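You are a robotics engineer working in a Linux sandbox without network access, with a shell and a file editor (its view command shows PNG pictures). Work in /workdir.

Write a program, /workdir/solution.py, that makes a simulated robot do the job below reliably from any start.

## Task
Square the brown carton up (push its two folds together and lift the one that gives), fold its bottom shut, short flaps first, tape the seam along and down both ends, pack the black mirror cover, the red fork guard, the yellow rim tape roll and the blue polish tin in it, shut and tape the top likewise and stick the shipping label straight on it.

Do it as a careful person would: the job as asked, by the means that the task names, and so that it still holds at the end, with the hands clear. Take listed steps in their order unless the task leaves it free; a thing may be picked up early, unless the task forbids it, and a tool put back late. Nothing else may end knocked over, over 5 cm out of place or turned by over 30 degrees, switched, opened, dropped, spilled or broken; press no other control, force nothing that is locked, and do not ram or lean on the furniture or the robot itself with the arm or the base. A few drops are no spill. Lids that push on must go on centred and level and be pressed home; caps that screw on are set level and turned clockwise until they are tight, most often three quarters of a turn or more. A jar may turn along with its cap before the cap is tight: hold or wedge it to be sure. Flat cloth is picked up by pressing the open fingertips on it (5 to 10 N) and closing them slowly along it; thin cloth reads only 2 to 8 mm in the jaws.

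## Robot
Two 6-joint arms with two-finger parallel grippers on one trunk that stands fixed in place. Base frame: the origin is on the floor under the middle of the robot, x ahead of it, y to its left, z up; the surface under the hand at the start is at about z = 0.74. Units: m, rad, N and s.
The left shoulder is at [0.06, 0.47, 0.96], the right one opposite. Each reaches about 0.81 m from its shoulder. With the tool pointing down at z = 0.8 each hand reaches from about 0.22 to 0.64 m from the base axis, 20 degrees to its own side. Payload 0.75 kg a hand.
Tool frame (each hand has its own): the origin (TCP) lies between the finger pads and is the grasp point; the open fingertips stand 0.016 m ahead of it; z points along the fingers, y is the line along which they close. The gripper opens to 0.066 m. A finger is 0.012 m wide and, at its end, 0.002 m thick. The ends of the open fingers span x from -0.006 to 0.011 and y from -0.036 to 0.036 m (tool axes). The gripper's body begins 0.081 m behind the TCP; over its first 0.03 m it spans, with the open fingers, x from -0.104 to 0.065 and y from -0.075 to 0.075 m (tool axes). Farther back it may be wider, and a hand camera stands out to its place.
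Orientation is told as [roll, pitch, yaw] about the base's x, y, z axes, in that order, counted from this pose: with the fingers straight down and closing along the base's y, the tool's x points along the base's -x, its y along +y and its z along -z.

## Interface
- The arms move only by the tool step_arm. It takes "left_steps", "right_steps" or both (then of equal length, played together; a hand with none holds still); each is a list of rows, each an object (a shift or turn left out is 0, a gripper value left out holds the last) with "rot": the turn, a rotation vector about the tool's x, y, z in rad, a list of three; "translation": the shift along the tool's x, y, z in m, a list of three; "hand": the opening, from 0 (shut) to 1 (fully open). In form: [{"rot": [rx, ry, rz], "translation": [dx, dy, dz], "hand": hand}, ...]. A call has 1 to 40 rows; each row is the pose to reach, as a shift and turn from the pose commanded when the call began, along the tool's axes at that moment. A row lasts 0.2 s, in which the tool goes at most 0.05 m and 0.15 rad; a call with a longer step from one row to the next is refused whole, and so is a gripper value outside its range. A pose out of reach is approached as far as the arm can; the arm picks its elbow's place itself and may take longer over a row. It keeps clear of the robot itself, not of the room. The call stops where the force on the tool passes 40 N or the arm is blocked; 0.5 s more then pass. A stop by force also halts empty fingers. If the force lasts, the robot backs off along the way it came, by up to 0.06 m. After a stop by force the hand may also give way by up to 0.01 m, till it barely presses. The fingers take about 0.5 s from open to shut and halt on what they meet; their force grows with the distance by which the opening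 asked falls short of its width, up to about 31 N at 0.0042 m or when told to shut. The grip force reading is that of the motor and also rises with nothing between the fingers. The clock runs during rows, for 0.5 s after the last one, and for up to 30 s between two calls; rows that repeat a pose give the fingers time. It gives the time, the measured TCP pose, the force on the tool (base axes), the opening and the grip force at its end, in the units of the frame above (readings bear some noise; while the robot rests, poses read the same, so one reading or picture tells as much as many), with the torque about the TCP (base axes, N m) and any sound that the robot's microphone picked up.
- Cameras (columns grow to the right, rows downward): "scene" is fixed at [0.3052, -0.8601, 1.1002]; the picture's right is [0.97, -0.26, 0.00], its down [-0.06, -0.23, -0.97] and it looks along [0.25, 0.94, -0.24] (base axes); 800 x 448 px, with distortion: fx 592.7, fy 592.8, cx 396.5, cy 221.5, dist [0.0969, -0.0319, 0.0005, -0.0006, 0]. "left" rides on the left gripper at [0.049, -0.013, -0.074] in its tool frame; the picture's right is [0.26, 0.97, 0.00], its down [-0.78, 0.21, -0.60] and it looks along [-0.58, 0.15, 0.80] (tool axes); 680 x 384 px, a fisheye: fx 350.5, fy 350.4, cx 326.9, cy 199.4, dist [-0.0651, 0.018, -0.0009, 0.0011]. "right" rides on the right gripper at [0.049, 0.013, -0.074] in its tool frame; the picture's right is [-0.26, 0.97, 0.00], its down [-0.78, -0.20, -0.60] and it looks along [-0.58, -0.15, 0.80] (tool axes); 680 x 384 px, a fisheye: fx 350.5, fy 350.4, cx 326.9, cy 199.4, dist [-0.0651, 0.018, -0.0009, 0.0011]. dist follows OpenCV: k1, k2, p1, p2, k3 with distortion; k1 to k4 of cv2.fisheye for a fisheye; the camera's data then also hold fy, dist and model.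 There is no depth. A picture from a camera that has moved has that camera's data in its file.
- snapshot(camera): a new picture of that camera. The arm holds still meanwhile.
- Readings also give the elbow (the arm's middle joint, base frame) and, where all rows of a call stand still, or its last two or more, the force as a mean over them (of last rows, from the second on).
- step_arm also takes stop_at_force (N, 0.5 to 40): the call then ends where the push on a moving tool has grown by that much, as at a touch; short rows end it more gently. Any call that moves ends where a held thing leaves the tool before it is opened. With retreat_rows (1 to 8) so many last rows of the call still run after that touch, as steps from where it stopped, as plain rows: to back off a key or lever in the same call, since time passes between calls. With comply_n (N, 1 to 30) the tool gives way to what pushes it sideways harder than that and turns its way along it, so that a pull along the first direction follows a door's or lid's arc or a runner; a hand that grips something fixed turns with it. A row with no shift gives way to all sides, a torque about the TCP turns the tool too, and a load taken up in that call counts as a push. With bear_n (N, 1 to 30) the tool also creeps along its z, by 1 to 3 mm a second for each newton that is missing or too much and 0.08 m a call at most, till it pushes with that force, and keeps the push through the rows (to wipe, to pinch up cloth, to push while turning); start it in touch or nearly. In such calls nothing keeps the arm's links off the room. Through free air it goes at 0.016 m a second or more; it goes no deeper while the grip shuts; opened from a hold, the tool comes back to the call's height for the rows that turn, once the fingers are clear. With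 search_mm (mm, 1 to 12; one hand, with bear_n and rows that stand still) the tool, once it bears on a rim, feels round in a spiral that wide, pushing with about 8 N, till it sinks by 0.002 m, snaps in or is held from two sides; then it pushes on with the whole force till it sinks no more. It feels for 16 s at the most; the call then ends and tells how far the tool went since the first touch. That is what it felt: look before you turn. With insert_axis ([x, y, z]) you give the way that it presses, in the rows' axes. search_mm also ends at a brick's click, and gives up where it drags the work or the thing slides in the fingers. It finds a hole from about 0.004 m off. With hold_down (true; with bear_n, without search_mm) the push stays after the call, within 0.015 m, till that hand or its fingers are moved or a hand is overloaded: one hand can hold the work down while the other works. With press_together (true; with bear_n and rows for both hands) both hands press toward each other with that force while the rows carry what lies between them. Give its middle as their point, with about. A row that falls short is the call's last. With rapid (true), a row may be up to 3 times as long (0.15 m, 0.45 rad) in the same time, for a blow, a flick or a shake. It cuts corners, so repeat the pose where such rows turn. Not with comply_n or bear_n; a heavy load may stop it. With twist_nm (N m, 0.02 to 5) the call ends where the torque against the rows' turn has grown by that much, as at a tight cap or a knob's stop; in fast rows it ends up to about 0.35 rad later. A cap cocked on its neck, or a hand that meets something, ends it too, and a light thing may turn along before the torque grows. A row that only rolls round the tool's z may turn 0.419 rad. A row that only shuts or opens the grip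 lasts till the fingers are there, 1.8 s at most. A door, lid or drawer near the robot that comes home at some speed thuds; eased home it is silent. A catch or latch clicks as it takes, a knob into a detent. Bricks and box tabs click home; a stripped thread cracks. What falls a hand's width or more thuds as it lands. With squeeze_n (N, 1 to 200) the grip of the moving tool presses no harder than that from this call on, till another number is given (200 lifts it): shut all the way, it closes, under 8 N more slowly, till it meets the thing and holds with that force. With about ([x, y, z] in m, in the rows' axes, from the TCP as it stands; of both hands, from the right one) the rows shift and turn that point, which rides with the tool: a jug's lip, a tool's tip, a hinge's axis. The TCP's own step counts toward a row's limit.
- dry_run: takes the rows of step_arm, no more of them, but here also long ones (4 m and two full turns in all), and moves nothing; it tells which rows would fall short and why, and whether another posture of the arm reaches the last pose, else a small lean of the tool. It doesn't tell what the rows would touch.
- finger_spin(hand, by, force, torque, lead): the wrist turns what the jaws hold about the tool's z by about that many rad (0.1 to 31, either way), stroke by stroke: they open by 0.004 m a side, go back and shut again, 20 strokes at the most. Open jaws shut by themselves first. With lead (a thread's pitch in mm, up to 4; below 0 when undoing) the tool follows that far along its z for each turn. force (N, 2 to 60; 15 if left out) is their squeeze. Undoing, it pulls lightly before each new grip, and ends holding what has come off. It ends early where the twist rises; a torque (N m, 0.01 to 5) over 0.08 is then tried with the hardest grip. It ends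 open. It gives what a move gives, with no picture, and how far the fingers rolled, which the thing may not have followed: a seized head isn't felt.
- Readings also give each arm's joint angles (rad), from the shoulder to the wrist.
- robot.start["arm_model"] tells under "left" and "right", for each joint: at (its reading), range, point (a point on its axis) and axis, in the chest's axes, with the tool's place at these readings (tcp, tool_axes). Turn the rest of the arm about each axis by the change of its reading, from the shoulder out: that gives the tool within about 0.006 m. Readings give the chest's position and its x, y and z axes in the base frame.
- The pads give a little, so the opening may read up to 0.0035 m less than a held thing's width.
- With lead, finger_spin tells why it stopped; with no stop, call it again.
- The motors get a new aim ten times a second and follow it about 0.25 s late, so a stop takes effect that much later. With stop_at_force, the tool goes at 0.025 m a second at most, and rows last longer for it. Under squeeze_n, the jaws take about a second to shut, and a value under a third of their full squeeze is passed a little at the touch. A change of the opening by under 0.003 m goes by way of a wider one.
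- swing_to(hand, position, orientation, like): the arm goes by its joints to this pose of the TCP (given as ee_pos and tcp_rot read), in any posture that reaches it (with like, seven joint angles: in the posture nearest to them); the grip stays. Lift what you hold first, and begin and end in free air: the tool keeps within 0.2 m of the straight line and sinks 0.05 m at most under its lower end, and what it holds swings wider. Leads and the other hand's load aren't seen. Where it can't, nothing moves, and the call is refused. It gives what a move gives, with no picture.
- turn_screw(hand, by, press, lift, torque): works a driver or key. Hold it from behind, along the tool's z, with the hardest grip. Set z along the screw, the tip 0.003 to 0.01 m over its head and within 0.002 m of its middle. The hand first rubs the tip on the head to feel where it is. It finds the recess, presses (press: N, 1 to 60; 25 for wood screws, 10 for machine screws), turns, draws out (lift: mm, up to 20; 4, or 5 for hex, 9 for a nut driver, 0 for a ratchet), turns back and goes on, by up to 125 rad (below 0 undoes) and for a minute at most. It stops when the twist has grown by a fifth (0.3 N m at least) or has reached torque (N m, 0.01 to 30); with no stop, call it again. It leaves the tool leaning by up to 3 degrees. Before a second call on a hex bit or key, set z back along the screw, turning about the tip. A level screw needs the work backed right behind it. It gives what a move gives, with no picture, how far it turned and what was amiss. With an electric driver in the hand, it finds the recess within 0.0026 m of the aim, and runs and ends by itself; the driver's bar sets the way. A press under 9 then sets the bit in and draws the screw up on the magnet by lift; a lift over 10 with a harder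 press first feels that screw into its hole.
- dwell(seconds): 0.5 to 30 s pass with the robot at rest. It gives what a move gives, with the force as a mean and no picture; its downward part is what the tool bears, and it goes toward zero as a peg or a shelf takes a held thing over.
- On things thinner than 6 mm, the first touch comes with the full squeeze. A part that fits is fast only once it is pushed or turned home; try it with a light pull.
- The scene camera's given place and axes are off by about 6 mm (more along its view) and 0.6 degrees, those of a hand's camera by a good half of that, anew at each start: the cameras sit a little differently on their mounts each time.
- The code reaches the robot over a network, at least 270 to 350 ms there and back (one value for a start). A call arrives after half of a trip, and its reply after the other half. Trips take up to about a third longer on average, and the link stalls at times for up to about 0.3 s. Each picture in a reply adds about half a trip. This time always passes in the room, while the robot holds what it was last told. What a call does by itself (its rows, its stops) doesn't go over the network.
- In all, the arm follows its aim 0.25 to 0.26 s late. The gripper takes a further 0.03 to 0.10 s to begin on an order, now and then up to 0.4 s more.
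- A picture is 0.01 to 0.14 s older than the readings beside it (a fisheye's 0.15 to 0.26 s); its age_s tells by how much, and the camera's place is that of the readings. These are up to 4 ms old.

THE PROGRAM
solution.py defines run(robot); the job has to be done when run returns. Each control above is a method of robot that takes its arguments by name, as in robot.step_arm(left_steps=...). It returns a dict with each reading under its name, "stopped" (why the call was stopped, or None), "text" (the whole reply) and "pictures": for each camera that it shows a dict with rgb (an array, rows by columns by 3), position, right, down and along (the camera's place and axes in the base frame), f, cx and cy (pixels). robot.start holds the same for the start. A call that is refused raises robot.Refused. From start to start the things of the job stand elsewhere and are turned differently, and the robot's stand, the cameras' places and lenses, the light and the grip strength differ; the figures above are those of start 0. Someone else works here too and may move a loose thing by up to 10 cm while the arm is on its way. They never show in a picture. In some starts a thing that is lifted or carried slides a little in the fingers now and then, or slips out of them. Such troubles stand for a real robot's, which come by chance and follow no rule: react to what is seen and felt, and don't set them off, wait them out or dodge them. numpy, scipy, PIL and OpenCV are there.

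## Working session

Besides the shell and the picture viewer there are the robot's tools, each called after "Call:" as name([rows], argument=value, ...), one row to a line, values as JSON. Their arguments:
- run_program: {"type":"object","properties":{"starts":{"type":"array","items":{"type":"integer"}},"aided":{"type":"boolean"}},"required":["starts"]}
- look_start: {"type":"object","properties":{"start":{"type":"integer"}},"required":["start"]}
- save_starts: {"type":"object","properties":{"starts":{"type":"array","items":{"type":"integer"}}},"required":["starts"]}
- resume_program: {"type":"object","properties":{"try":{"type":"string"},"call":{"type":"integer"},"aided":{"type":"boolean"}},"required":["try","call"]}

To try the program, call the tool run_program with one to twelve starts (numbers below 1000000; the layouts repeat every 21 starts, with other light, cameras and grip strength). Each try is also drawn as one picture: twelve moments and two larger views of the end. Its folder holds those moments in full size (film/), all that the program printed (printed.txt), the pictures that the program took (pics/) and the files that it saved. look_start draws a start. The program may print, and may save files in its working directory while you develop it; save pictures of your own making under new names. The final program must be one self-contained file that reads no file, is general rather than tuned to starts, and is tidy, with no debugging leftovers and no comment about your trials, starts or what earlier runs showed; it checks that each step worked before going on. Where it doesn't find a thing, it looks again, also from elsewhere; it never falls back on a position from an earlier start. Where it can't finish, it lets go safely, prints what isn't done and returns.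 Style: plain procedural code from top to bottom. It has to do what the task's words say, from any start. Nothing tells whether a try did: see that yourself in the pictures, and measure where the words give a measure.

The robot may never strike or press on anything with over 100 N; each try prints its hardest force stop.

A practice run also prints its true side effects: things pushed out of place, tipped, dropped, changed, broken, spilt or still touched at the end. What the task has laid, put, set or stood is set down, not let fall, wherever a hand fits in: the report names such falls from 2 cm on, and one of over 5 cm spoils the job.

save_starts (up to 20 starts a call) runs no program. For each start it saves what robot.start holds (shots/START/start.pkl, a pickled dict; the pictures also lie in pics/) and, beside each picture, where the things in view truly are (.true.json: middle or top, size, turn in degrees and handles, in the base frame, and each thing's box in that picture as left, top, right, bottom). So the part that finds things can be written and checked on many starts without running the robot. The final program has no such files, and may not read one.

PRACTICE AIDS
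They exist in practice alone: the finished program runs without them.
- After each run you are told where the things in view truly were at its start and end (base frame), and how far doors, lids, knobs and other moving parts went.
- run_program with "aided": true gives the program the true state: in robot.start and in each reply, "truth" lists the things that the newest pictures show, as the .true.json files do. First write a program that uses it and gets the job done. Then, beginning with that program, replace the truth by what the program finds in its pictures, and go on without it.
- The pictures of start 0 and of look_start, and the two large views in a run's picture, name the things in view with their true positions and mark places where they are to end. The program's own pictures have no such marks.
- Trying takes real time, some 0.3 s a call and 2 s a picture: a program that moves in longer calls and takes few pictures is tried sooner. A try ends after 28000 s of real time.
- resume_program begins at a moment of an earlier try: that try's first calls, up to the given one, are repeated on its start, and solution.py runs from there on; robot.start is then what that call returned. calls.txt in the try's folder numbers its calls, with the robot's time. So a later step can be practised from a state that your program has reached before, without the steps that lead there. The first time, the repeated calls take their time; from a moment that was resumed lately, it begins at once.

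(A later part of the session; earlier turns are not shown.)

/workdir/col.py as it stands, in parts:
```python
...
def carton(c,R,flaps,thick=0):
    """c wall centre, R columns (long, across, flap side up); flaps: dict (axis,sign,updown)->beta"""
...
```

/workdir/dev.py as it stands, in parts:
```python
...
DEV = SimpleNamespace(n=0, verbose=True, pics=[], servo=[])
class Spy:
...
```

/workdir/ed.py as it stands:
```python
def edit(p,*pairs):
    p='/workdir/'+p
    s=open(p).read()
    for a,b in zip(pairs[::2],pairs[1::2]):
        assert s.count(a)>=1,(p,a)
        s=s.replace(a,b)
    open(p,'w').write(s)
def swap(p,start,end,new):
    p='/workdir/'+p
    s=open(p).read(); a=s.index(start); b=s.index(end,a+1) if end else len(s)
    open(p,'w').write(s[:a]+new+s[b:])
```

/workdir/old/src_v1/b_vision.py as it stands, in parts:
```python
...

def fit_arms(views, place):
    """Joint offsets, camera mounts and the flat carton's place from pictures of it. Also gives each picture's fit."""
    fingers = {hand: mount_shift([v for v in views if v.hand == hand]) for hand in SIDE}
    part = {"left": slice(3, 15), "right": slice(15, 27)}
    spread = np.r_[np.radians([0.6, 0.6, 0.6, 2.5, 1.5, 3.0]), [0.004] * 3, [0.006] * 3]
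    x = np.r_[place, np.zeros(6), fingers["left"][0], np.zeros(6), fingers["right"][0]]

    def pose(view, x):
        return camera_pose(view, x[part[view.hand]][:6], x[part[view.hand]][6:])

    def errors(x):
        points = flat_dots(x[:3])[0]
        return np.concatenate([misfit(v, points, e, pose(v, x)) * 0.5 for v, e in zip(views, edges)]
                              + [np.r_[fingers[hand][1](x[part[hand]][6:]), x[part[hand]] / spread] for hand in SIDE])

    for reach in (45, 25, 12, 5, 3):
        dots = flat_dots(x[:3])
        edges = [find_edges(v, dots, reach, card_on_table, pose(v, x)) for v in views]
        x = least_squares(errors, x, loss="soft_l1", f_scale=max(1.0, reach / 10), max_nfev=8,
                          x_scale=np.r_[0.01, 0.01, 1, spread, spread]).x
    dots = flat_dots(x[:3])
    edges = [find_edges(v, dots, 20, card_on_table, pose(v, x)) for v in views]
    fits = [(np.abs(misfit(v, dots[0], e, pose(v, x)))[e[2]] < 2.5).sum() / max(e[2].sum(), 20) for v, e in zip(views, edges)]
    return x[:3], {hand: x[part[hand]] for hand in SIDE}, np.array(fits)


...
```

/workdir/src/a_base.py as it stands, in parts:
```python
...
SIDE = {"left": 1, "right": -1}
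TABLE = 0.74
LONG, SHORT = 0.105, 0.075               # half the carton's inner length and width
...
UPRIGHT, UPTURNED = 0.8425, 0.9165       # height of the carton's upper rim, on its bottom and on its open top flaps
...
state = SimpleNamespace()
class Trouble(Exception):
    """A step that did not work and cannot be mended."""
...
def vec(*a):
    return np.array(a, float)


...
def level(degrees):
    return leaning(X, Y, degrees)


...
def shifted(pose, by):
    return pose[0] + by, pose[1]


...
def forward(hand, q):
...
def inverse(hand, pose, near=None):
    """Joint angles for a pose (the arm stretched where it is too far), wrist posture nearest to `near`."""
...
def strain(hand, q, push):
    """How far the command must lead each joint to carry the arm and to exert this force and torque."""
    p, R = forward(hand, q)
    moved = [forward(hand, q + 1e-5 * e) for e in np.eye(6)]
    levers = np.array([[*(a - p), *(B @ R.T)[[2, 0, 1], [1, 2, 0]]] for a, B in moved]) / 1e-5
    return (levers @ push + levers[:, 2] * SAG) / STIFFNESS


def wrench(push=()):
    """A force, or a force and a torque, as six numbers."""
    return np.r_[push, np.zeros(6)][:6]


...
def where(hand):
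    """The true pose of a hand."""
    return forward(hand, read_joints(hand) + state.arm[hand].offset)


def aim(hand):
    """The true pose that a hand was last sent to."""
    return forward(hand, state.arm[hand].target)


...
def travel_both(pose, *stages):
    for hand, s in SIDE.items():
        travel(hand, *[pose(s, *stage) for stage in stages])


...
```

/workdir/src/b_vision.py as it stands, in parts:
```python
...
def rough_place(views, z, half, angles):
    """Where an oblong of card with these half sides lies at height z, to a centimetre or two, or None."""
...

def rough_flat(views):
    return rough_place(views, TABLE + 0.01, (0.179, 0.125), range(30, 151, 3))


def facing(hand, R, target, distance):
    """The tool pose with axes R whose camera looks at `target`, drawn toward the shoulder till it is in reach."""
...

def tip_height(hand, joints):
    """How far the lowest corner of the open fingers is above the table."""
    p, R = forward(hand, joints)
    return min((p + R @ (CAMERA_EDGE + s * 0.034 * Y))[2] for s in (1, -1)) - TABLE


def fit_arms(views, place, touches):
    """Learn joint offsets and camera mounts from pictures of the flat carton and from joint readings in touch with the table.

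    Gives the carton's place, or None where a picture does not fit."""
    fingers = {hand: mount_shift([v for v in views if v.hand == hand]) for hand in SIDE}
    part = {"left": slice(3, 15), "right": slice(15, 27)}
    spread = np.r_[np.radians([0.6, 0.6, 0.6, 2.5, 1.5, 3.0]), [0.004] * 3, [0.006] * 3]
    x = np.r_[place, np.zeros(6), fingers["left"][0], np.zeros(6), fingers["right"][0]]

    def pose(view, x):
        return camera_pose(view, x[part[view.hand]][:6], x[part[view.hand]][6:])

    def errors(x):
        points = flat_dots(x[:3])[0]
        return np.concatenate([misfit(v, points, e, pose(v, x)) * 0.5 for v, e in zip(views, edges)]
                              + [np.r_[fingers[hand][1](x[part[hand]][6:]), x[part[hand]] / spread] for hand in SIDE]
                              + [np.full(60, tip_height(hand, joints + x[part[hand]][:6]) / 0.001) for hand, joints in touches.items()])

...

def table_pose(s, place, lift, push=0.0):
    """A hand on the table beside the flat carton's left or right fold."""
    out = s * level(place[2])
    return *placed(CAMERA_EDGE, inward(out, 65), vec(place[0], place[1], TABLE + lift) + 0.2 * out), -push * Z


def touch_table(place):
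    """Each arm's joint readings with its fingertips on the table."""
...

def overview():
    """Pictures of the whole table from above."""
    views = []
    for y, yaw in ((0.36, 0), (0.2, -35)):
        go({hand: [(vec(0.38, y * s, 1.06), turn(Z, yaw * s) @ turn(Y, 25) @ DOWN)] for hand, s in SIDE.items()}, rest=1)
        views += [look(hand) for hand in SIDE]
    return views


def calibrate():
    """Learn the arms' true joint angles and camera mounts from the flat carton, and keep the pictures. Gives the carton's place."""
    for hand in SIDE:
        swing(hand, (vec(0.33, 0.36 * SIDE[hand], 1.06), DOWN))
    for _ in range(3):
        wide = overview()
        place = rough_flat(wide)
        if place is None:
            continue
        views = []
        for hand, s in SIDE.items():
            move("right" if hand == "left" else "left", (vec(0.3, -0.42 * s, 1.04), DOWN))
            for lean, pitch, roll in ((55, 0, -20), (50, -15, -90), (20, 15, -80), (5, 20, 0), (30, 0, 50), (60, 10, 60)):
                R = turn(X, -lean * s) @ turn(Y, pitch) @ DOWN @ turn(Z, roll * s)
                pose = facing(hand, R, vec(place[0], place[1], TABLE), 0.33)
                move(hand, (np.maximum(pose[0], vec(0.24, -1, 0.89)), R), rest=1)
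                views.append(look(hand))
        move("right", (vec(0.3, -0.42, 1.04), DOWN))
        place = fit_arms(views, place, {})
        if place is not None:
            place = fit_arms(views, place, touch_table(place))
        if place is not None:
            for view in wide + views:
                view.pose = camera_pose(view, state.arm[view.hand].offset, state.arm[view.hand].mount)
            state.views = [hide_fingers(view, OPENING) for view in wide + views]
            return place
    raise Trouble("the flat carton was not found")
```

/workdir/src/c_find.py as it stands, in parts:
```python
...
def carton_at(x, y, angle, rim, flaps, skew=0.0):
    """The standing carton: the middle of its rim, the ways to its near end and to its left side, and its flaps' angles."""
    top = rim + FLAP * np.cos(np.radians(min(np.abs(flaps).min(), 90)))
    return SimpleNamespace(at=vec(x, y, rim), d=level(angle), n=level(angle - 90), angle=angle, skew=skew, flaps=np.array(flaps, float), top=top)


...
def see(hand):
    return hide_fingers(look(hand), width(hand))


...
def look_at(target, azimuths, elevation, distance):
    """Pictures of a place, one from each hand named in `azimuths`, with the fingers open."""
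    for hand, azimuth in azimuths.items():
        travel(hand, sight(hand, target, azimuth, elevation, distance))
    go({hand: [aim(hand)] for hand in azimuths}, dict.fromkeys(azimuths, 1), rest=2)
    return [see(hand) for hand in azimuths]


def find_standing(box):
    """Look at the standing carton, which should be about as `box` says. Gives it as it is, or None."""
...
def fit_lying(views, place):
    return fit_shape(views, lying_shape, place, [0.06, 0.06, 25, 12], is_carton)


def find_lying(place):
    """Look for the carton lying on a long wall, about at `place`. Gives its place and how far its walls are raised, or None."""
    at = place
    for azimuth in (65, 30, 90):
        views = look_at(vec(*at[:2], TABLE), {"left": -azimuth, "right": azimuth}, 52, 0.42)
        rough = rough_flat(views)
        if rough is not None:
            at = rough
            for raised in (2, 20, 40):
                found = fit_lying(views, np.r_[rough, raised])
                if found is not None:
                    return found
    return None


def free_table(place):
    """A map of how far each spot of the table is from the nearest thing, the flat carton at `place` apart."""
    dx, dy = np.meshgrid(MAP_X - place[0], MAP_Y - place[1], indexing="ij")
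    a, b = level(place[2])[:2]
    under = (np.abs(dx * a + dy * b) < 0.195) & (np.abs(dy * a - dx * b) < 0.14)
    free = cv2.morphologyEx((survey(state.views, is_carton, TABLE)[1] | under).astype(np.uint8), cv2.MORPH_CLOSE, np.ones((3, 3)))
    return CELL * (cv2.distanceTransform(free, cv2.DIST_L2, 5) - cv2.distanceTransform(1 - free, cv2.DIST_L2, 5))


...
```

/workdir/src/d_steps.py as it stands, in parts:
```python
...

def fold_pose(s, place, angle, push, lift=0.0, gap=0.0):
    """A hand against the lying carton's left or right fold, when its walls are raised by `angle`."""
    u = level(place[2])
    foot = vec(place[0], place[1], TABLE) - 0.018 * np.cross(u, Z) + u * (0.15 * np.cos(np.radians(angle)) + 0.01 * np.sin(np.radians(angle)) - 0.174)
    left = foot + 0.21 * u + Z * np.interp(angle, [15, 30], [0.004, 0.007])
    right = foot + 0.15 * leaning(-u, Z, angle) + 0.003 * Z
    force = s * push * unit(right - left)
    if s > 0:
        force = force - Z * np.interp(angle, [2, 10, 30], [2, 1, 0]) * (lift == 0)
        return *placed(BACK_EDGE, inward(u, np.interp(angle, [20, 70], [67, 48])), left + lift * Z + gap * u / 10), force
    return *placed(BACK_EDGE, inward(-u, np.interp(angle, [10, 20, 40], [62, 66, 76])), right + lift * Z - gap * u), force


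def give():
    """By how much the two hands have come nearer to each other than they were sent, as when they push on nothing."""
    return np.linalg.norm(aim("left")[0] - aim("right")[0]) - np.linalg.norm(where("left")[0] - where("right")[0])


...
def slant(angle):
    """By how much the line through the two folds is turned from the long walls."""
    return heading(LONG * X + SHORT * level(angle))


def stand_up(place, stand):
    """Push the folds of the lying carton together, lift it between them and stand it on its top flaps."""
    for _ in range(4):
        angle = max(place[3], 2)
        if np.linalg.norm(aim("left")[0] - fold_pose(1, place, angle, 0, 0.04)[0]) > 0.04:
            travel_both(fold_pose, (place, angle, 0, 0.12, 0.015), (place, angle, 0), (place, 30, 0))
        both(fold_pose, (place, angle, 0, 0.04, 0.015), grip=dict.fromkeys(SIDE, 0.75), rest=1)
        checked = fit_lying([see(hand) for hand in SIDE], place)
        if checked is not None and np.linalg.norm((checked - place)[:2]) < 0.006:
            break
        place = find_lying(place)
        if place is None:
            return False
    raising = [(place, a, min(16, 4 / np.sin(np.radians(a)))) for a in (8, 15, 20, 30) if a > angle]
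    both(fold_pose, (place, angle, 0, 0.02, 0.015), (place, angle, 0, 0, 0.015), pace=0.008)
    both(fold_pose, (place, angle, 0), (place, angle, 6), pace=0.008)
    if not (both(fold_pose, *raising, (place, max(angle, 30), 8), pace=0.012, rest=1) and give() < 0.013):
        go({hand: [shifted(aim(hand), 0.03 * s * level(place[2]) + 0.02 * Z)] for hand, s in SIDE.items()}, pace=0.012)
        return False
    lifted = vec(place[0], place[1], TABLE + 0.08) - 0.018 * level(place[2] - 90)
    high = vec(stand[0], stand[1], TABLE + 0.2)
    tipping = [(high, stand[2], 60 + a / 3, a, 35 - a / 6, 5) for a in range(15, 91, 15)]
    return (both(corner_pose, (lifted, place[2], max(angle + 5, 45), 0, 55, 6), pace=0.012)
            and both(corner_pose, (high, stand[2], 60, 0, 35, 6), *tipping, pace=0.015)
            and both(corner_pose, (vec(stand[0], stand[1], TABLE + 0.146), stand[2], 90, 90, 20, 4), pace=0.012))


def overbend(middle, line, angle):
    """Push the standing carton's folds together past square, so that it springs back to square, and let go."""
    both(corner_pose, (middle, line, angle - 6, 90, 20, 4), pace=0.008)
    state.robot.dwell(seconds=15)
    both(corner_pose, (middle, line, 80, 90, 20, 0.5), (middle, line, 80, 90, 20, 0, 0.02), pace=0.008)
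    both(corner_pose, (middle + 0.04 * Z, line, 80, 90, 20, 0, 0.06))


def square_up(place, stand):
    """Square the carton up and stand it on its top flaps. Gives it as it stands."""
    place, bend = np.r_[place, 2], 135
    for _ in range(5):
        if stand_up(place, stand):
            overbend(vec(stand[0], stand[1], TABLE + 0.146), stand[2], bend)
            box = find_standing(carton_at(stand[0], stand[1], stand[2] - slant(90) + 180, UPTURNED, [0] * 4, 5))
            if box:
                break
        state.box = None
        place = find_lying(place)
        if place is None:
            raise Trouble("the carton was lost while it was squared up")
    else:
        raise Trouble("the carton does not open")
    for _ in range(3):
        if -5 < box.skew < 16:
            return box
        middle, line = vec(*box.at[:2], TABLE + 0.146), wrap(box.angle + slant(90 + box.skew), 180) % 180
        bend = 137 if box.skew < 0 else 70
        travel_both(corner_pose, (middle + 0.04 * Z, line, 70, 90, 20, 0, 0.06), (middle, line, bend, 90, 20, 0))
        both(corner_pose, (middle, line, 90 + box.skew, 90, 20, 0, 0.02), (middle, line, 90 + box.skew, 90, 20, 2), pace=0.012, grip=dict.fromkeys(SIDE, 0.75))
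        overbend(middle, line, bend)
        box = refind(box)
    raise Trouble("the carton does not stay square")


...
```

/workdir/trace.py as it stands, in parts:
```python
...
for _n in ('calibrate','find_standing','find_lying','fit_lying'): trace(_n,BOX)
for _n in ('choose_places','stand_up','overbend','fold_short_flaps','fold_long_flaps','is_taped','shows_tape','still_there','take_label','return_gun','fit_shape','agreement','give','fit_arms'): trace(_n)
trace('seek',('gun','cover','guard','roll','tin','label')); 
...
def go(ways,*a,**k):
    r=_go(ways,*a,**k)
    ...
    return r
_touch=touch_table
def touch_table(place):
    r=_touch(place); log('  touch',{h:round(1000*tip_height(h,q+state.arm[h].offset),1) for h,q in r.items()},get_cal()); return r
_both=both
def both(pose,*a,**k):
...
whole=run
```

View /workdir/tmp/m.png

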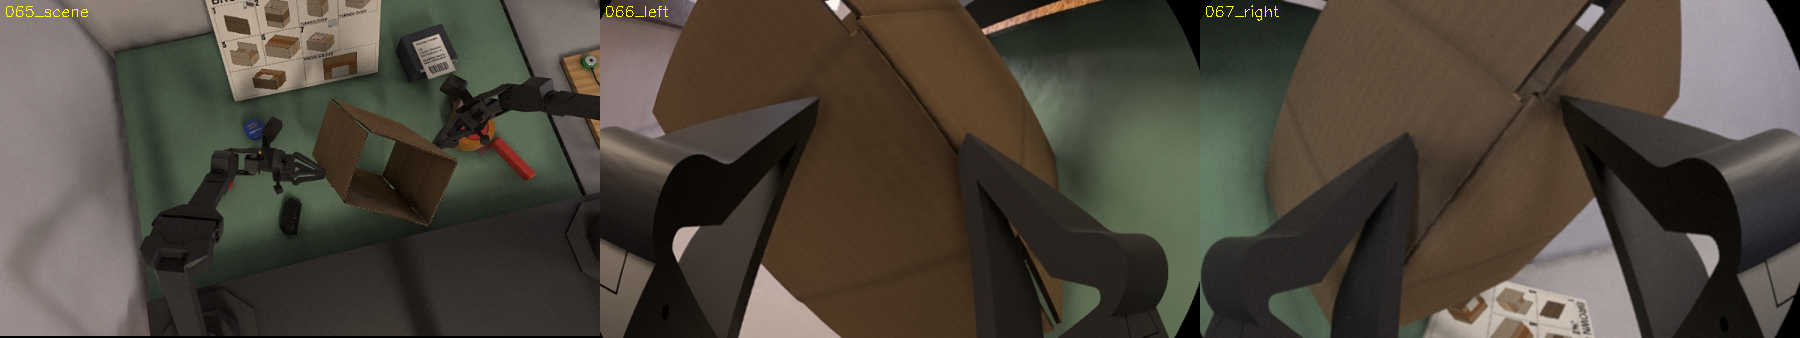

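```bash
cd /workdir; python3 - <<'E'
from ed import *
# --- no table touches
swap('src/b_vision.py','def tip_height(','def fit_arms(','')
swap('src/b_vision.py','def table_pose(','def overview(','')
edit('src/b_vision.py','def fit_arms(views, place, touches):\n    """Learn joint offsets and camera mounts from pictures of the flat carton and from joint readings in touch with the table.\n\n    Gives the carton\'s place, or None where a picture does not fit."""',
 'def fit_arms(views, place):\n    """Learn joint offsets and camera mounts from pictures of the flat carton. Gives its place, or None where a picture does not fit."""',
 ''' for hand in SIDE]
                              + [np.full(60, tip_height(hand, joints + x[part[hand]][:6]) / 0.001) for hand, joints in touches.items()])''',' for hand in SIDE])',
 '''        place = fit_arms(views, place, {})
        if place is not None:
            place = fit_arms(views, place, touch_table(place))
''','''        place = fit_arms(views, place)
''')
swap('trace.py','_touch=touch_table','_both=both','')
edit('src/a_base.py','def wrench(','''def firmest(hand, pose):
    """The largest multiple of a pose's force that the soft arm exerts before the robot takes it for blocked."""
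    q = inverse(hand, pose[:2])
    return 0.045 / np.linalg.norm(forward(hand, q + strain(hand, q, wrench(pose[2])) - strain(hand, q, wrench()))[0] - pose[0])


def wrench(''')
edit('src/d_steps.py','def fold_pose(s, place, angle, push, lift=0.0, gap=0.0):\n    """A hand against the lying carton\'s left or right fold, when its walls are raised by `angle`."""',
 'def fold_pose(s, place, angle, push, lift=0.0, gap=0.0, trim=0.0):\n    """A hand against the lying carton\'s left or right fold, when its walls are raised by `angle`; `trim` raises the right hand alone."""',
 '+ 0.003 * Z\n    force','+ (0.002 + trim) * Z\n    force')
swap('src/d_steps.py','def stand_up(','def overbend(','''def reach_folds(place):
    """Hold both hands just above the folds of the lying carton. Gives its place as they see it, or None."""
    for _ in range(4):
        angle = place[3]
        if np.linalg.norm(aim("left")[0] - fold_pose(1, place, angle, 0, 0.04)[0]) > 0.04:
            travel_both(fold_pose, (place, angle, 0, 0.12, 0.015), (place, angle, 0), (place, max(angle, 30), 0))
        both(fold_pose, (place, angle, 0, 0.04, 0.015), grip=dict.fromkeys(SIDE, 0.75), rest=1)
        checked = fit_lying([see(hand) for hand in SIDE], place)
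        if checked is not None and np.linalg.norm((checked - place)[:2]) < 0.006:
            return place
        place = find_lying(place)
        if place is None:
            break
    return None


def push_folds(place, lower):
    """Push the folds together and raise the right one, its fingers `lower` than usual. Tells whether the carton is between the hands."""
    angle, trim = place[3], -lower
    both(fold_pose, (place, angle, 0, 0.02, 0.015), (place, angle, 0, 0, 0.015, trim + 0.001), pace=0.008)
    for stage in ((0, 0, 0.007), (2, 0, 0), (6, 0, 0)):
        both(fold_pose, (place, angle, *stage, trim), pace=0.008)
        trim -= 0.8 * np.clip(where("right")[0][2] - fold_pose(-1, place, angle, *stage, -lower)[0][2], -0.001, 0.004)
    hardest = min(16, *[firmest(hand, fold_pose(s, place, angle, 1)) for hand, s in SIDE.items()])
    raising = [(place, a, min(hardest, 4 / np.sin(np.radians(a))), 0, 0, trim) for a in (4, 8, 15, 20, 30) if a > angle]
    if both(fold_pose, *raising, (place, max(angle, 30), min(hardest - 2, 8)), pace=0.012, rest=1) and give() < 0.013:
        return True
    go({hand: [shifted(aim(hand), 0.03 * s * level(place[2]) + 0.02 * Z)] for hand, s in SIDE.items()}, pace=0.012)
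    return False


def stand_up(place, stand):
    """Lift the carton between its two folds, tip it and stand it on its top flaps."""
    angle = max(place[3], 32)
    lifted = vec(place[0], place[1], TABLE + 0.08) - 0.018 * level(place[2] - 90)
    high = vec(stand[0], stand[1], TABLE + 0.23)
    tipping = [(high, stand[2], angle + 10 + a / 6, a, 35 - a / 6, 7 - a / 60) for a in range(0, 91, 15)]
    return (both(corner_pose, (lifted, place[2], angle + 4, 0, 55, 7), pace=0.012)
            and both(corner_pose, *tipping, pace=0.015)
            and both(corner_pose, (vec(stand[0], stand[1], TABLE + 0.146), stand[2], angle + 38, 90, 20, 5), pace=0.012))


''')
swap('src/d_steps.py','    for _ in range(5):\n        if stand_up','        state.box = None','''    for attempt in range(5):
        place = reach_folds(place)
        if place is None:
            raise Trouble("the carton was lost before it was squared up")
        if push_folds(place, 0.001 * (attempt % 3)) and stand_up(place, stand):
            overbend(vec(stand[0], stand[1], TABLE + 0.146), stand[2], bend)
            box = find_standing(carton_at(stand[0], stand[1], stand[2] - slant(90) + 180, UPTURNED, [0] * 4, 5))
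            if box:
                break
''')
swap('src/c_find.py','def find_lying(','def free_table(','''def find_lying(place):
    """Look for the carton lying on a long wall, about at `place`. Gives its place and how far its walls are raised, or None."""
    at = place
    for azimuth in (65, 30, 90):
        views = look_at(vec(*at[:2], TABLE), {"left": -azimuth, "right": azimuth}, 52, 0.42)
        for raised in (90, 55, 25, 2)[::-1]:
            half = LONG + SHORT * level(raised)[0]
            rough = rough_place(views, TABLE + 0.005 + SHORT * level(raised)[1], (half, 0.125), range(30, 151, 3))
            if rough is not None:
                at = rough
                found = fit_lying(views, np.r_[rough[:2] + (half - 0.179) * level(rough[2])[:2], rough[2], raised])
                if found is not None:
                    return np.r_[found[:3], found[3] if found[3] > 6 else 2]
    return None


''')
edit('src/c_find.py','(90, 55, 25, 2)[::-1]','(2, 25, 55, 90)')
edit('src/b_vision.py','''def rough_flat(views):
    return rough_place(views, TABLE + 0.01, (0.179, 0.125), range(30, 151, 3))


''','','place = rough_flat(wide)','place = rough_place(wide, TABLE + 0.01, (0.179, 0.125), range(30, 151, 3))')
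edit('trace.py',"'stand_up',","'stand_up','push_folds',")
E
cat > exp.py <<'E'
def run(robot):
    DEV.last=robot.start; DEV.watch=('fold_pose','corner_pose','long_flap_pose')
    whole(Spy(robot))
E
./mk
```

```text
(no output)
```

Call:
run_program(starts=[9,11,0,4], aided=true)

```text
start 9: the program ran to its end; ended at 287 s after 129 calls; force stops 0; side effects: none; picture: runs/059_start9/film.png
truly, at the start (base frame, m): black mirror cover middle [0.297, 0.239, 0.755], turned 155.0 degrees; brown carton inside top [0.44, 0.128, 0.818], turned -102.0 degrees; red fork guard middle [0.406, 0.431, 0.753], turned -61.0 degrees; yellow rim tape roll middle [0.465, 0.293, 0.75], turned 30.0 degrees; blue polish tin middle [0.556, 0.283, 0.754], turned 104.0 degrees; shipping label middle [0.621, -0.235, 0.815], turned -85.0 degrees; brown carton left bottom flap middle [0.406, 0.165, 0.748], turned to 0.0 degrees (shut 90.0, open 0.0); brown carton back bottom flap middle [0.366, -0.01, 0.751], turned to 0.0 degrees (shut 90.0, open 0.0); brown carton front bottom flap middle [0.396, 0.137, 0.742], turned to 0.0 degrees (shut 90.0, open 0.0); brown carton left wall middle [0.489, 0.148, 0.748], turned to 2.0 degrees (shut 90.0, open 0.0); brown carton back wall middle [0.453, -0.028, 0.751], turned to 178.0 degrees (shut 90.0, open 0.0); brown carton left top flap middle [0.573, 0.13, 0.748], turned to 0.0 degrees (shut 90.0, open 0.0); brown carton back top flap middle [0.54, -0.047, 0.751], turned to 0.0 degrees (shut 90.0, open 0.0); red tape gun middle [0.382, -0.307, 0.769], turned 25.0 degrees; brown carton front top flap middle [0.57, 0.1, 0.742], turned to 0.0 degrees (shut 90.0, open 0.0)
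truly, at the end (base frame, m): brown carton middle [0.392, 0.046, 0.866], turned 156.0 degrees; black mirror cover middle [0.297, 0.239, 0.755], turned 155.0 degrees; brown carton inside top [0.36, -0.024, 0.911], turned 156.0 degrees; red fork guard middle [0.406, 0.431, 0.753], turned -61.0 degrees; yellow rim tape roll middle [0.465, 0.293, 0.75], turned 30.0 degrees; blue polish tin middle [0.556, 0.283, 0.754], turned 104.0 degrees; shipping label middle [0.621, -0.235, 0.815], turned -85.0 degrees; red tape gun middle [0.382, -0.307, 0.769], turned 25.0 degrees; brown carton back bottom flap middle [0.338, -0.069, 0.944], turned to 45.7 degrees (shut 90.0, open 0.0); brown carton back wall middle [0.326, -0.094, 0.866], turned to 90.8 degrees (shut 90.0, open 0.0); red tail lamp middle [0.391, -0.654, 0.76], turned -90.0 degrees; red tail lens middle [0.233, -0.665, 0.752], turned -90.0 degrees; red lamp lead middle [0.325, -0.708, 0.761]; brown carton left bottom flap middle [0.422, -0.052, 0.913], turned to 90.3 degrees (shut 90.0, open 0.0); lead board middle [0.417, -0.692, 0.749], turned -90.0 degrees; brown carton front bottom flap middle [0.38, 0.021, 0.944], turned to 45.6 degrees (shut 90.0, open 0.0)
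truly, parts that move: brown carton left bottom flap turns from 90 (shut) to 0 (open) degrees: 0 at the start, 0 to 149 on the way, 90.3 at the end; brown carton back bottom flap turns from 90 (shut) to 0 (open) degrees: 0 at the start, -68.7 to 90.2 on the way, 45.7 at the end; brown carton front bottom flap turns from 90 (shut) to 0 (open) degrees: 0 at the start, -68.9 to 90 on the way, 45.6 at the end; brown carton left wall turns from 90 (shut) to 0 (open) degrees: 2 at the start, 2 to 135 on the way, 89.2 at the end; brown carton back wall turns from 90 (shut) to 0 (open) degrees: 178 at the start, 45 to 178 on the way, 90.8 at the end; brown carton left top flap turns from 90 (shut) to 0 (open) degrees: 0 at the start, 0 to 0 on the way, 0 at the end; brown carton back top flap turns from 90 (shut) to 0 (open) degrees: 0 at the start, -0.2 to 0.9 on the way, 0.9 at the end; brown carton front top flap turns from 90 (shut) to 0 (open) degrees: 0 at the start, 0 to 1.4 on the way, 0.9 at the end
Stopped: the carton does not stand as it should. Not done: folding the bottom, taping the bottom, packing, folding the top, taping the top, labelling.

start 11: the program crashed; ended at 936 s after 402 calls; force stops 0; side effects: none; picture: runs/059_start11/film.png
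truly, at the start (base frame, m): brown carton middle [0.299, 0.18, 0.742], turned -89.0 degrees; black mirror cover middle [0.553, 0.352, 0.755], turned 3.0 degrees; brown carton inside top [0.254, 0.179, 0.818], turned -89.0 degrees; red fork guard middle [0.315, 0.454, 0.753], turned 25.0 degrees; yellow rim tape roll middle [0.622, 0.435, 0.75], turned -134.0 degrees; blue polish tin middle [0.534, 0.205, 0.754], turned -145.0 degrees; shipping label middle [0.588, -0.155, 0.815], turned -86.0 degrees; brown carton back wall middle [0.301, 0.03, 0.751], turned to 178.0 degrees (shut 90.0, open 0.0); brown carton back bottom flap middle [0.212, 0.029, 0.751], turned to 0.0 degrees (shut 90.0, open 0.0); brown carton back top flap middle [0.39, 0.031, 0.751], turned to 0.0 degrees (shut 90.0, open 0.0); brown carton front bottom flap middle [0.21, 0.179, 0.742], turned to 0.0 degrees (shut 90.0, open 0.0); brown carton left wall middle [0.299, 0.21, 0.748], turned to 2.0 degrees (shut 90.0, open 0.0); brown carton front top flap middle [0.388, 0.181, 0.742], turned to 0.0 degrees (shut 90.0, open 0.0); brown carton left bottom flap middle [0.214, 0.209, 0.748], turned to 0.0 degrees (shut 90.0, open 0.0); brown carton left top flap middle [0.384, 0.211, 0.748], turned to 0.0 degrees (shut 90.0, open 0.0); red tape gun middle [0.376, -0.252, 0.769], turned 6.0 degrees
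truly, at the end (base frame, m): brown carton middle [0.379, 0.043, 0.792], turned -21.0 degrees; shipping label middle [0.338, -0.058, 0.845], turned -113.0 degrees; brown carton front top flap middle [0.365, 0.008, 0.843], turned to 90.3 degrees (shut 90.0, open 0.0); brown carton right top flap middle [0.416, -0.055, 0.838], turned to 91.5 degrees (shut 90.0, open 0.0); brown carton back top flap middle [0.341, -0.066, 0.843], turned to 90.3 degrees (shut 90.0, open 0.0); brown carton left top flap middle [0.289, -0.003, 0.839], turned to 90.0 degrees (shut 90.0, open 0.0); brown carton right wall middle [0.452, -0.068, 0.792], turned to 88.4 degrees (shut 90.0, open 0.0); brown carton back wall middle [0.327, -0.101, 0.792], turned to 91.6 degrees (shut 90.0, open 0.0); brown carton left wall middle [0.253, 0.01, 0.792], turned to 88.4 degrees (shut 90.0, open 0.0); label feeder middle [0.616, -0.152, 0.777], turned -86.0 degrees; red tape gun middle [0.374, -0.254, 0.769], turned 5.0 degrees; carton leaflet middle [0.758, 0.139, 0.873], turned -91.0 degrees
truly, parts that move: brown carton back wall turns from 90 (shut) to 0 (open) degrees: 178 at the start, 45 to 178 on the way, 91.6 at the end; brown carton back bottom flap turns from 90 (shut) to 0 (open) degrees: 0 at the start, -68.3 to 90.3 on the way, 90 at the end; brown carton back top flap turns from 90 (shut) to 0 (open) degrees: 0 at the start, -69.3 to 90.3 on the way, 90.3 at the end; brown carton front bottom flap turns from 90 (shut) to 0 (open) degrees: 0 at the start, -68.8 to 90.3 on the way, 90 at the end; brown carton left wall turns from 90 (shut) to 0 (open) degrees: 2 at the start, 2 to 135 on the way, 88.4 at the end; brown carton front top flap turns from 90 (shut) to 0 (open) degrees: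 0 at the start, -68.7 to 90.3 on the way, 90.3 at the end; brown carton left bottom flap turns from 90 (shut) to 0 (open) degrees: 0 at the start, 0 to 150.4 on the way, 89.7 at the end; brown carton left top flap turns from 90 (shut) to 0 (open) degrees: 0 at the start, 0 to 140.4 on the way, 90 at the end
Stopped: the label does not lie straight on the carton. Not done: labelling.
Traceback (most recent call last):
  File "solution.py", line 1697, in run
    whole(Spy(robot))
    ~~~~~^^^^^^^^^^^^
  File "solution.py", line 1541, in run
    let_go()
    ~~~~~~^^
  File "solution.py", line 1650, in g
    try: r=f(*a,**k)
           ~^^^^^^^^
  File "solution.py", line 1516, in let_go
    park(hand)
    ~~~~^^^^^^
  File "solution.py", line 342, in park
    travel(hand, (vec(0.3, 0.42 * SIDE[hand], 1.04), DOWN))
    ~~~~~~^^^^^^^^^^^^^^^^^^^^^^^^^^^^^^^^^^^^^^^^^^^^^^^^^
  File "solution.py", line 333, in travel
    raise Trouble(f"the {hand} arm finds no way")
<run_path>.Trouble: the left arm finds no way

start 0: the program ran to its end; ended at 179 s after 90 calls; force stops 0; side effects: carton right is still touched; picture: runs/059_start0/film.png
truly, at the start (base frame, m): brown carton middle [0.426, 0.128, 0.742], turned -71.0 degrees; black mirror cover middle [0.632, 0.313, 0.755], turned -8.0 degrees; brown carton inside top [0.384, 0.114, 0.818], turned -71.0 degrees; red fork guard middle [0.435, 0.402, 0.753], turned 23.0 degrees; yellow rim tape roll middle [0.58, 0.471, 0.75], turned -164.0 degrees; blue polish tin middle [0.699, 0.405, 0.754], turned 161.0 degrees; shipping label middle [0.725, -0.276, 0.815], turned -78.0 degrees; brown carton back bottom flap middle [0.391, -0.042, 0.751], turned to 0.0 degrees (shut 90.0, open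 0.0); brown carton front bottom flap middle [0.342, 0.099, 0.742], turned to 0.0 degrees (shut 90.0, open 0.0); brown carton right bottom flap middle [0.405, -0.07, 0.744], turned to -0.0 degrees (shut 90.0, open 0.0); brown carton left bottom flap middle [0.336, 0.129, 0.748], turned to 0.0 degrees (shut 90.0, open 0.0); brown carton back wall middle [0.475, -0.013, 0.751], turned to 178.0 degrees (shut 90.0, open 0.0); brown carton right wall middle [0.485, -0.042, 0.744], turned to 2.0 degrees (shut 90.0, open 0.0); brown carton left wall middle [0.416, 0.157, 0.748], turned to 2.0 degrees (shut 90.0, open 0.0); brown carton back top flap middle [0.559, 0.015, 0.751], turned to 0.0 degrees (shut 90.0, open 0.0); brown carton right top flap middle [0.565, -0.014, 0.744], turned to -0.0 degrees (shut 90.0, open 0.0)
truly, at the end (base frame, m): brown carton middle [0.233, 0.014, 0.838], turned -116.0 degrees; black mirror cover middle [0.632, 0.313, 0.755], turned -8.0 degrees; brown carton inside top [0.267, -0.024, 0.911], turned -116.0 degrees; red fork guard middle [0.435, 0.402, 0.753], turned 23.0 degrees; yellow rim tape roll middle [0.58, 0.471, 0.75], turned -164.0 degrees; blue polish tin middle [0.699, 0.405, 0.754], turned 161.0 degrees; shipping label middle [0.725, -0.276, 0.815], turned -78.0 degrees; brown carton back bottom flap middle [0.196, -0.138, 0.92], turned to -0.0 degrees (shut 90.0, open 0.0); brown carton right bottom flap middle [0.148, -0.154, 0.886], turned to 0.9 degrees (shut 90.0, open 0.0); brown carton back wall middle [0.241, -0.138, 0.843], turned to 148.1 degrees (shut 90.0, open 0.0); brown carton right wall middle [0.191, -0.154, 0.813], turned to 31.9 degrees (shut 90.0, open 0.0); red tape gun middle [0.512, -0.35, 0.769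], turned 0.0 degrees; red tail lens middle [0.383, -0.665, 0.752], turned -90.0 degrees; brown carton back top flap middle [0.287, -0.138, 0.767], turned to 0.0 degrees (shut 90.0, open 0.0); brown carton left bottom flap middle [0.24, 0.029, 0.941], turned to 0.0 degrees (shut 90.0, open 0.0); brown carton right top flap middle [0.235, -0.154, 0.741], turned to 0.1 degrees (shut 90.0, open 0.0)
truly, parts that move: brown carton back bottom flap turns from 90 (shut) to 0 (open) degrees: 0 at the start, 0 to 0 on the way, -0 at the end; brown carton front bottom flap turns from 90 (shut) to 0 (open) degrees: 0 at the start, 0 to 0 on the way, -0 at the end; brown carton right bottom flap turns from 90 (shut) to 0 (open) degrees: -0 at the start, -0 to 1.4 on the way, 0.9 at the end; brown carton left bottom flap turns from 90 (shut) to 0 (open) degrees: 0 at the start, 0 to 0 on the way, 0 at the end; brown carton back wall turns from 90 (shut) to 0 (open) degrees: 178 at the start, 110.5 to 178 on the way, 148.1 at the end; brown carton right wall turns from 90 (shut) to 0 (open) degrees: 2 at the start, 2 to 69.5 on the way, 31.9 at the end; brown carton left wall turns from 90 (shut) to 0 (open) degrees: 2 at the start, 2 to 69.5 on the way, 31.9 at the end; brown carton back top flap turns from 90 (shut) to 0 (open) degrees: 0 at the start, 0 to 0.1 on the way, 0 at the end
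Stopped: the carton was lost while it was squared up. Not done: squaring up, folding the bottom, taping the bottom, packing, folding the top, taping the top, labelling.

start 4: the program ran to its end; ended at 947 s after 381 calls; force stops 0; side effects: none; picture: runs/059_start4/film.png
truly, at the start (base frame, m): brown carton middle [0.43, 0.095, 0.742], turned -90.0 degrees; black mirror cover middle [0.505, 0.273, 0.755], turned 5.0 degrees; brown carton inside top [0.385, 0.095, 0.818], turned -90.0 degrees; red fork guard middle [0.355, 0.411, 0.753], turned -27.0 degrees; yellow rim tape roll middle [0.632, 0.066, 0.75], turned 138.0 degrees; blue polish tin middle [0.604, 0.199, 0.754], turned -99.0 degrees; shipping label middle [0.585, -0.235, 0.815], turned -90.0 degrees; brown carton left wall middle [0.43, 0.125, 0.748], turned to 2.0 degrees (shut 90.0, open 0.0); brown carton left bottom flap middle [0.345, 0.125, 0.748], turned to 0.0 degrees (shut 90.0, open 0.0); brown carton back bottom flap middle [0.341, -0.055, 0.751], turned to 0.0 degrees (shut 90.0, open 0.0); brown carton left top flap middle [0.515, 0.125, 0.748], turned to 0.0 degrees (shut 90.0, open 0.0); brown carton front bottom flap middle [0.341, 0.095, 0.742], turned to 0.0 degrees (shut 90.0, open 0.0); brown carton right bottom flap middle [0.345, -0.085, 0.744], turned to -0.0 degrees (shut 90.0, open 0.0); brown carton front top flap middle [0.519, 0.095, 0.742], turned to 0.0 degrees (shut 90.0, open 0.0); brown carton back wall middle [0.43, -0.055, 0.751], turned to 178.0 degrees (shut 90.0, open 0.0); brown carton right wall middle [0.43, -0.085, 0.744], turned to 2.0 degrees (shut 90.0, open 0.0)
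truly, at the end (base frame, m): brown carton middle [0.389, 0.036, 0.792], turned -20.0 degrees; shipping label middle [0.348, -0.065, 0.845], turned -112.0 degrees; red tape gun middle [0.413, -0.322, 0.769], turned 10.0 degrees; red tail lens middle [0.283, -0.665, 0.752], turned -90.0 degrees; brown carton back wall middle [0.34, -0.11, 0.792], turned to 91.7 degrees (shut 90.0, open 0.0); brown carton back top flap middle [0.353, -0.074, 0.843], turned to 90.3 degrees (shut 90.0, open 0.0); red lamp lead middle [0.374, -0.708, 0.761]; lead board middle [0.467, -0.692, 0.749], turned -90.0 degrees; brown carton right top flap middle [0.429, -0.062, 0.839], turned to 90.2 degrees (shut 90.0, open 0.0); orange indicator lens middle [0.283, -0.765, 0.754], turned -90.0 degrees
truly, parts that move: brown carton left wall turns from 90 (shut) to 0 (open) degrees: 2 at the start, 2 to 135 on the way, 88.3 at the end; brown carton left bottom flap turns from 90 (shut) to 0 (open) degrees: 0 at the start, 0 to 149.3 on the way, 89.7 at the end; brown carton back bottom flap turns from 90 (shut) to 0 (open) degrees: 0 at the start, -68.3 to 90.3 on the way, 90 at the end; brown carton left top flap turns from 90 (shut) to 0 (open) degrees: 0 at the start, 0 to 141.4 on the way, 90 at the end; brown carton front bottom flap turns from 90 (shut) to 0 (open) degrees: 0 at the start, -68.1 to 90.3 on the way, 90 at the end; brown carton right bottom flap turns from 90 (shut) to 0 (open) degrees: -0 at the start, -0 to 141.9 on the way, 89.7 at the end; brown carton front top flap turns from 90 (shut) to 0 (open) degrees: 0 at the start, -69.2 to 90.3 on the way, 90.3 at the end; brown carton back wall turns from 90 (shut) to 0 (open) degrees: 178 at the start, 45 to 178 on the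 way, 91.7 at the end
```

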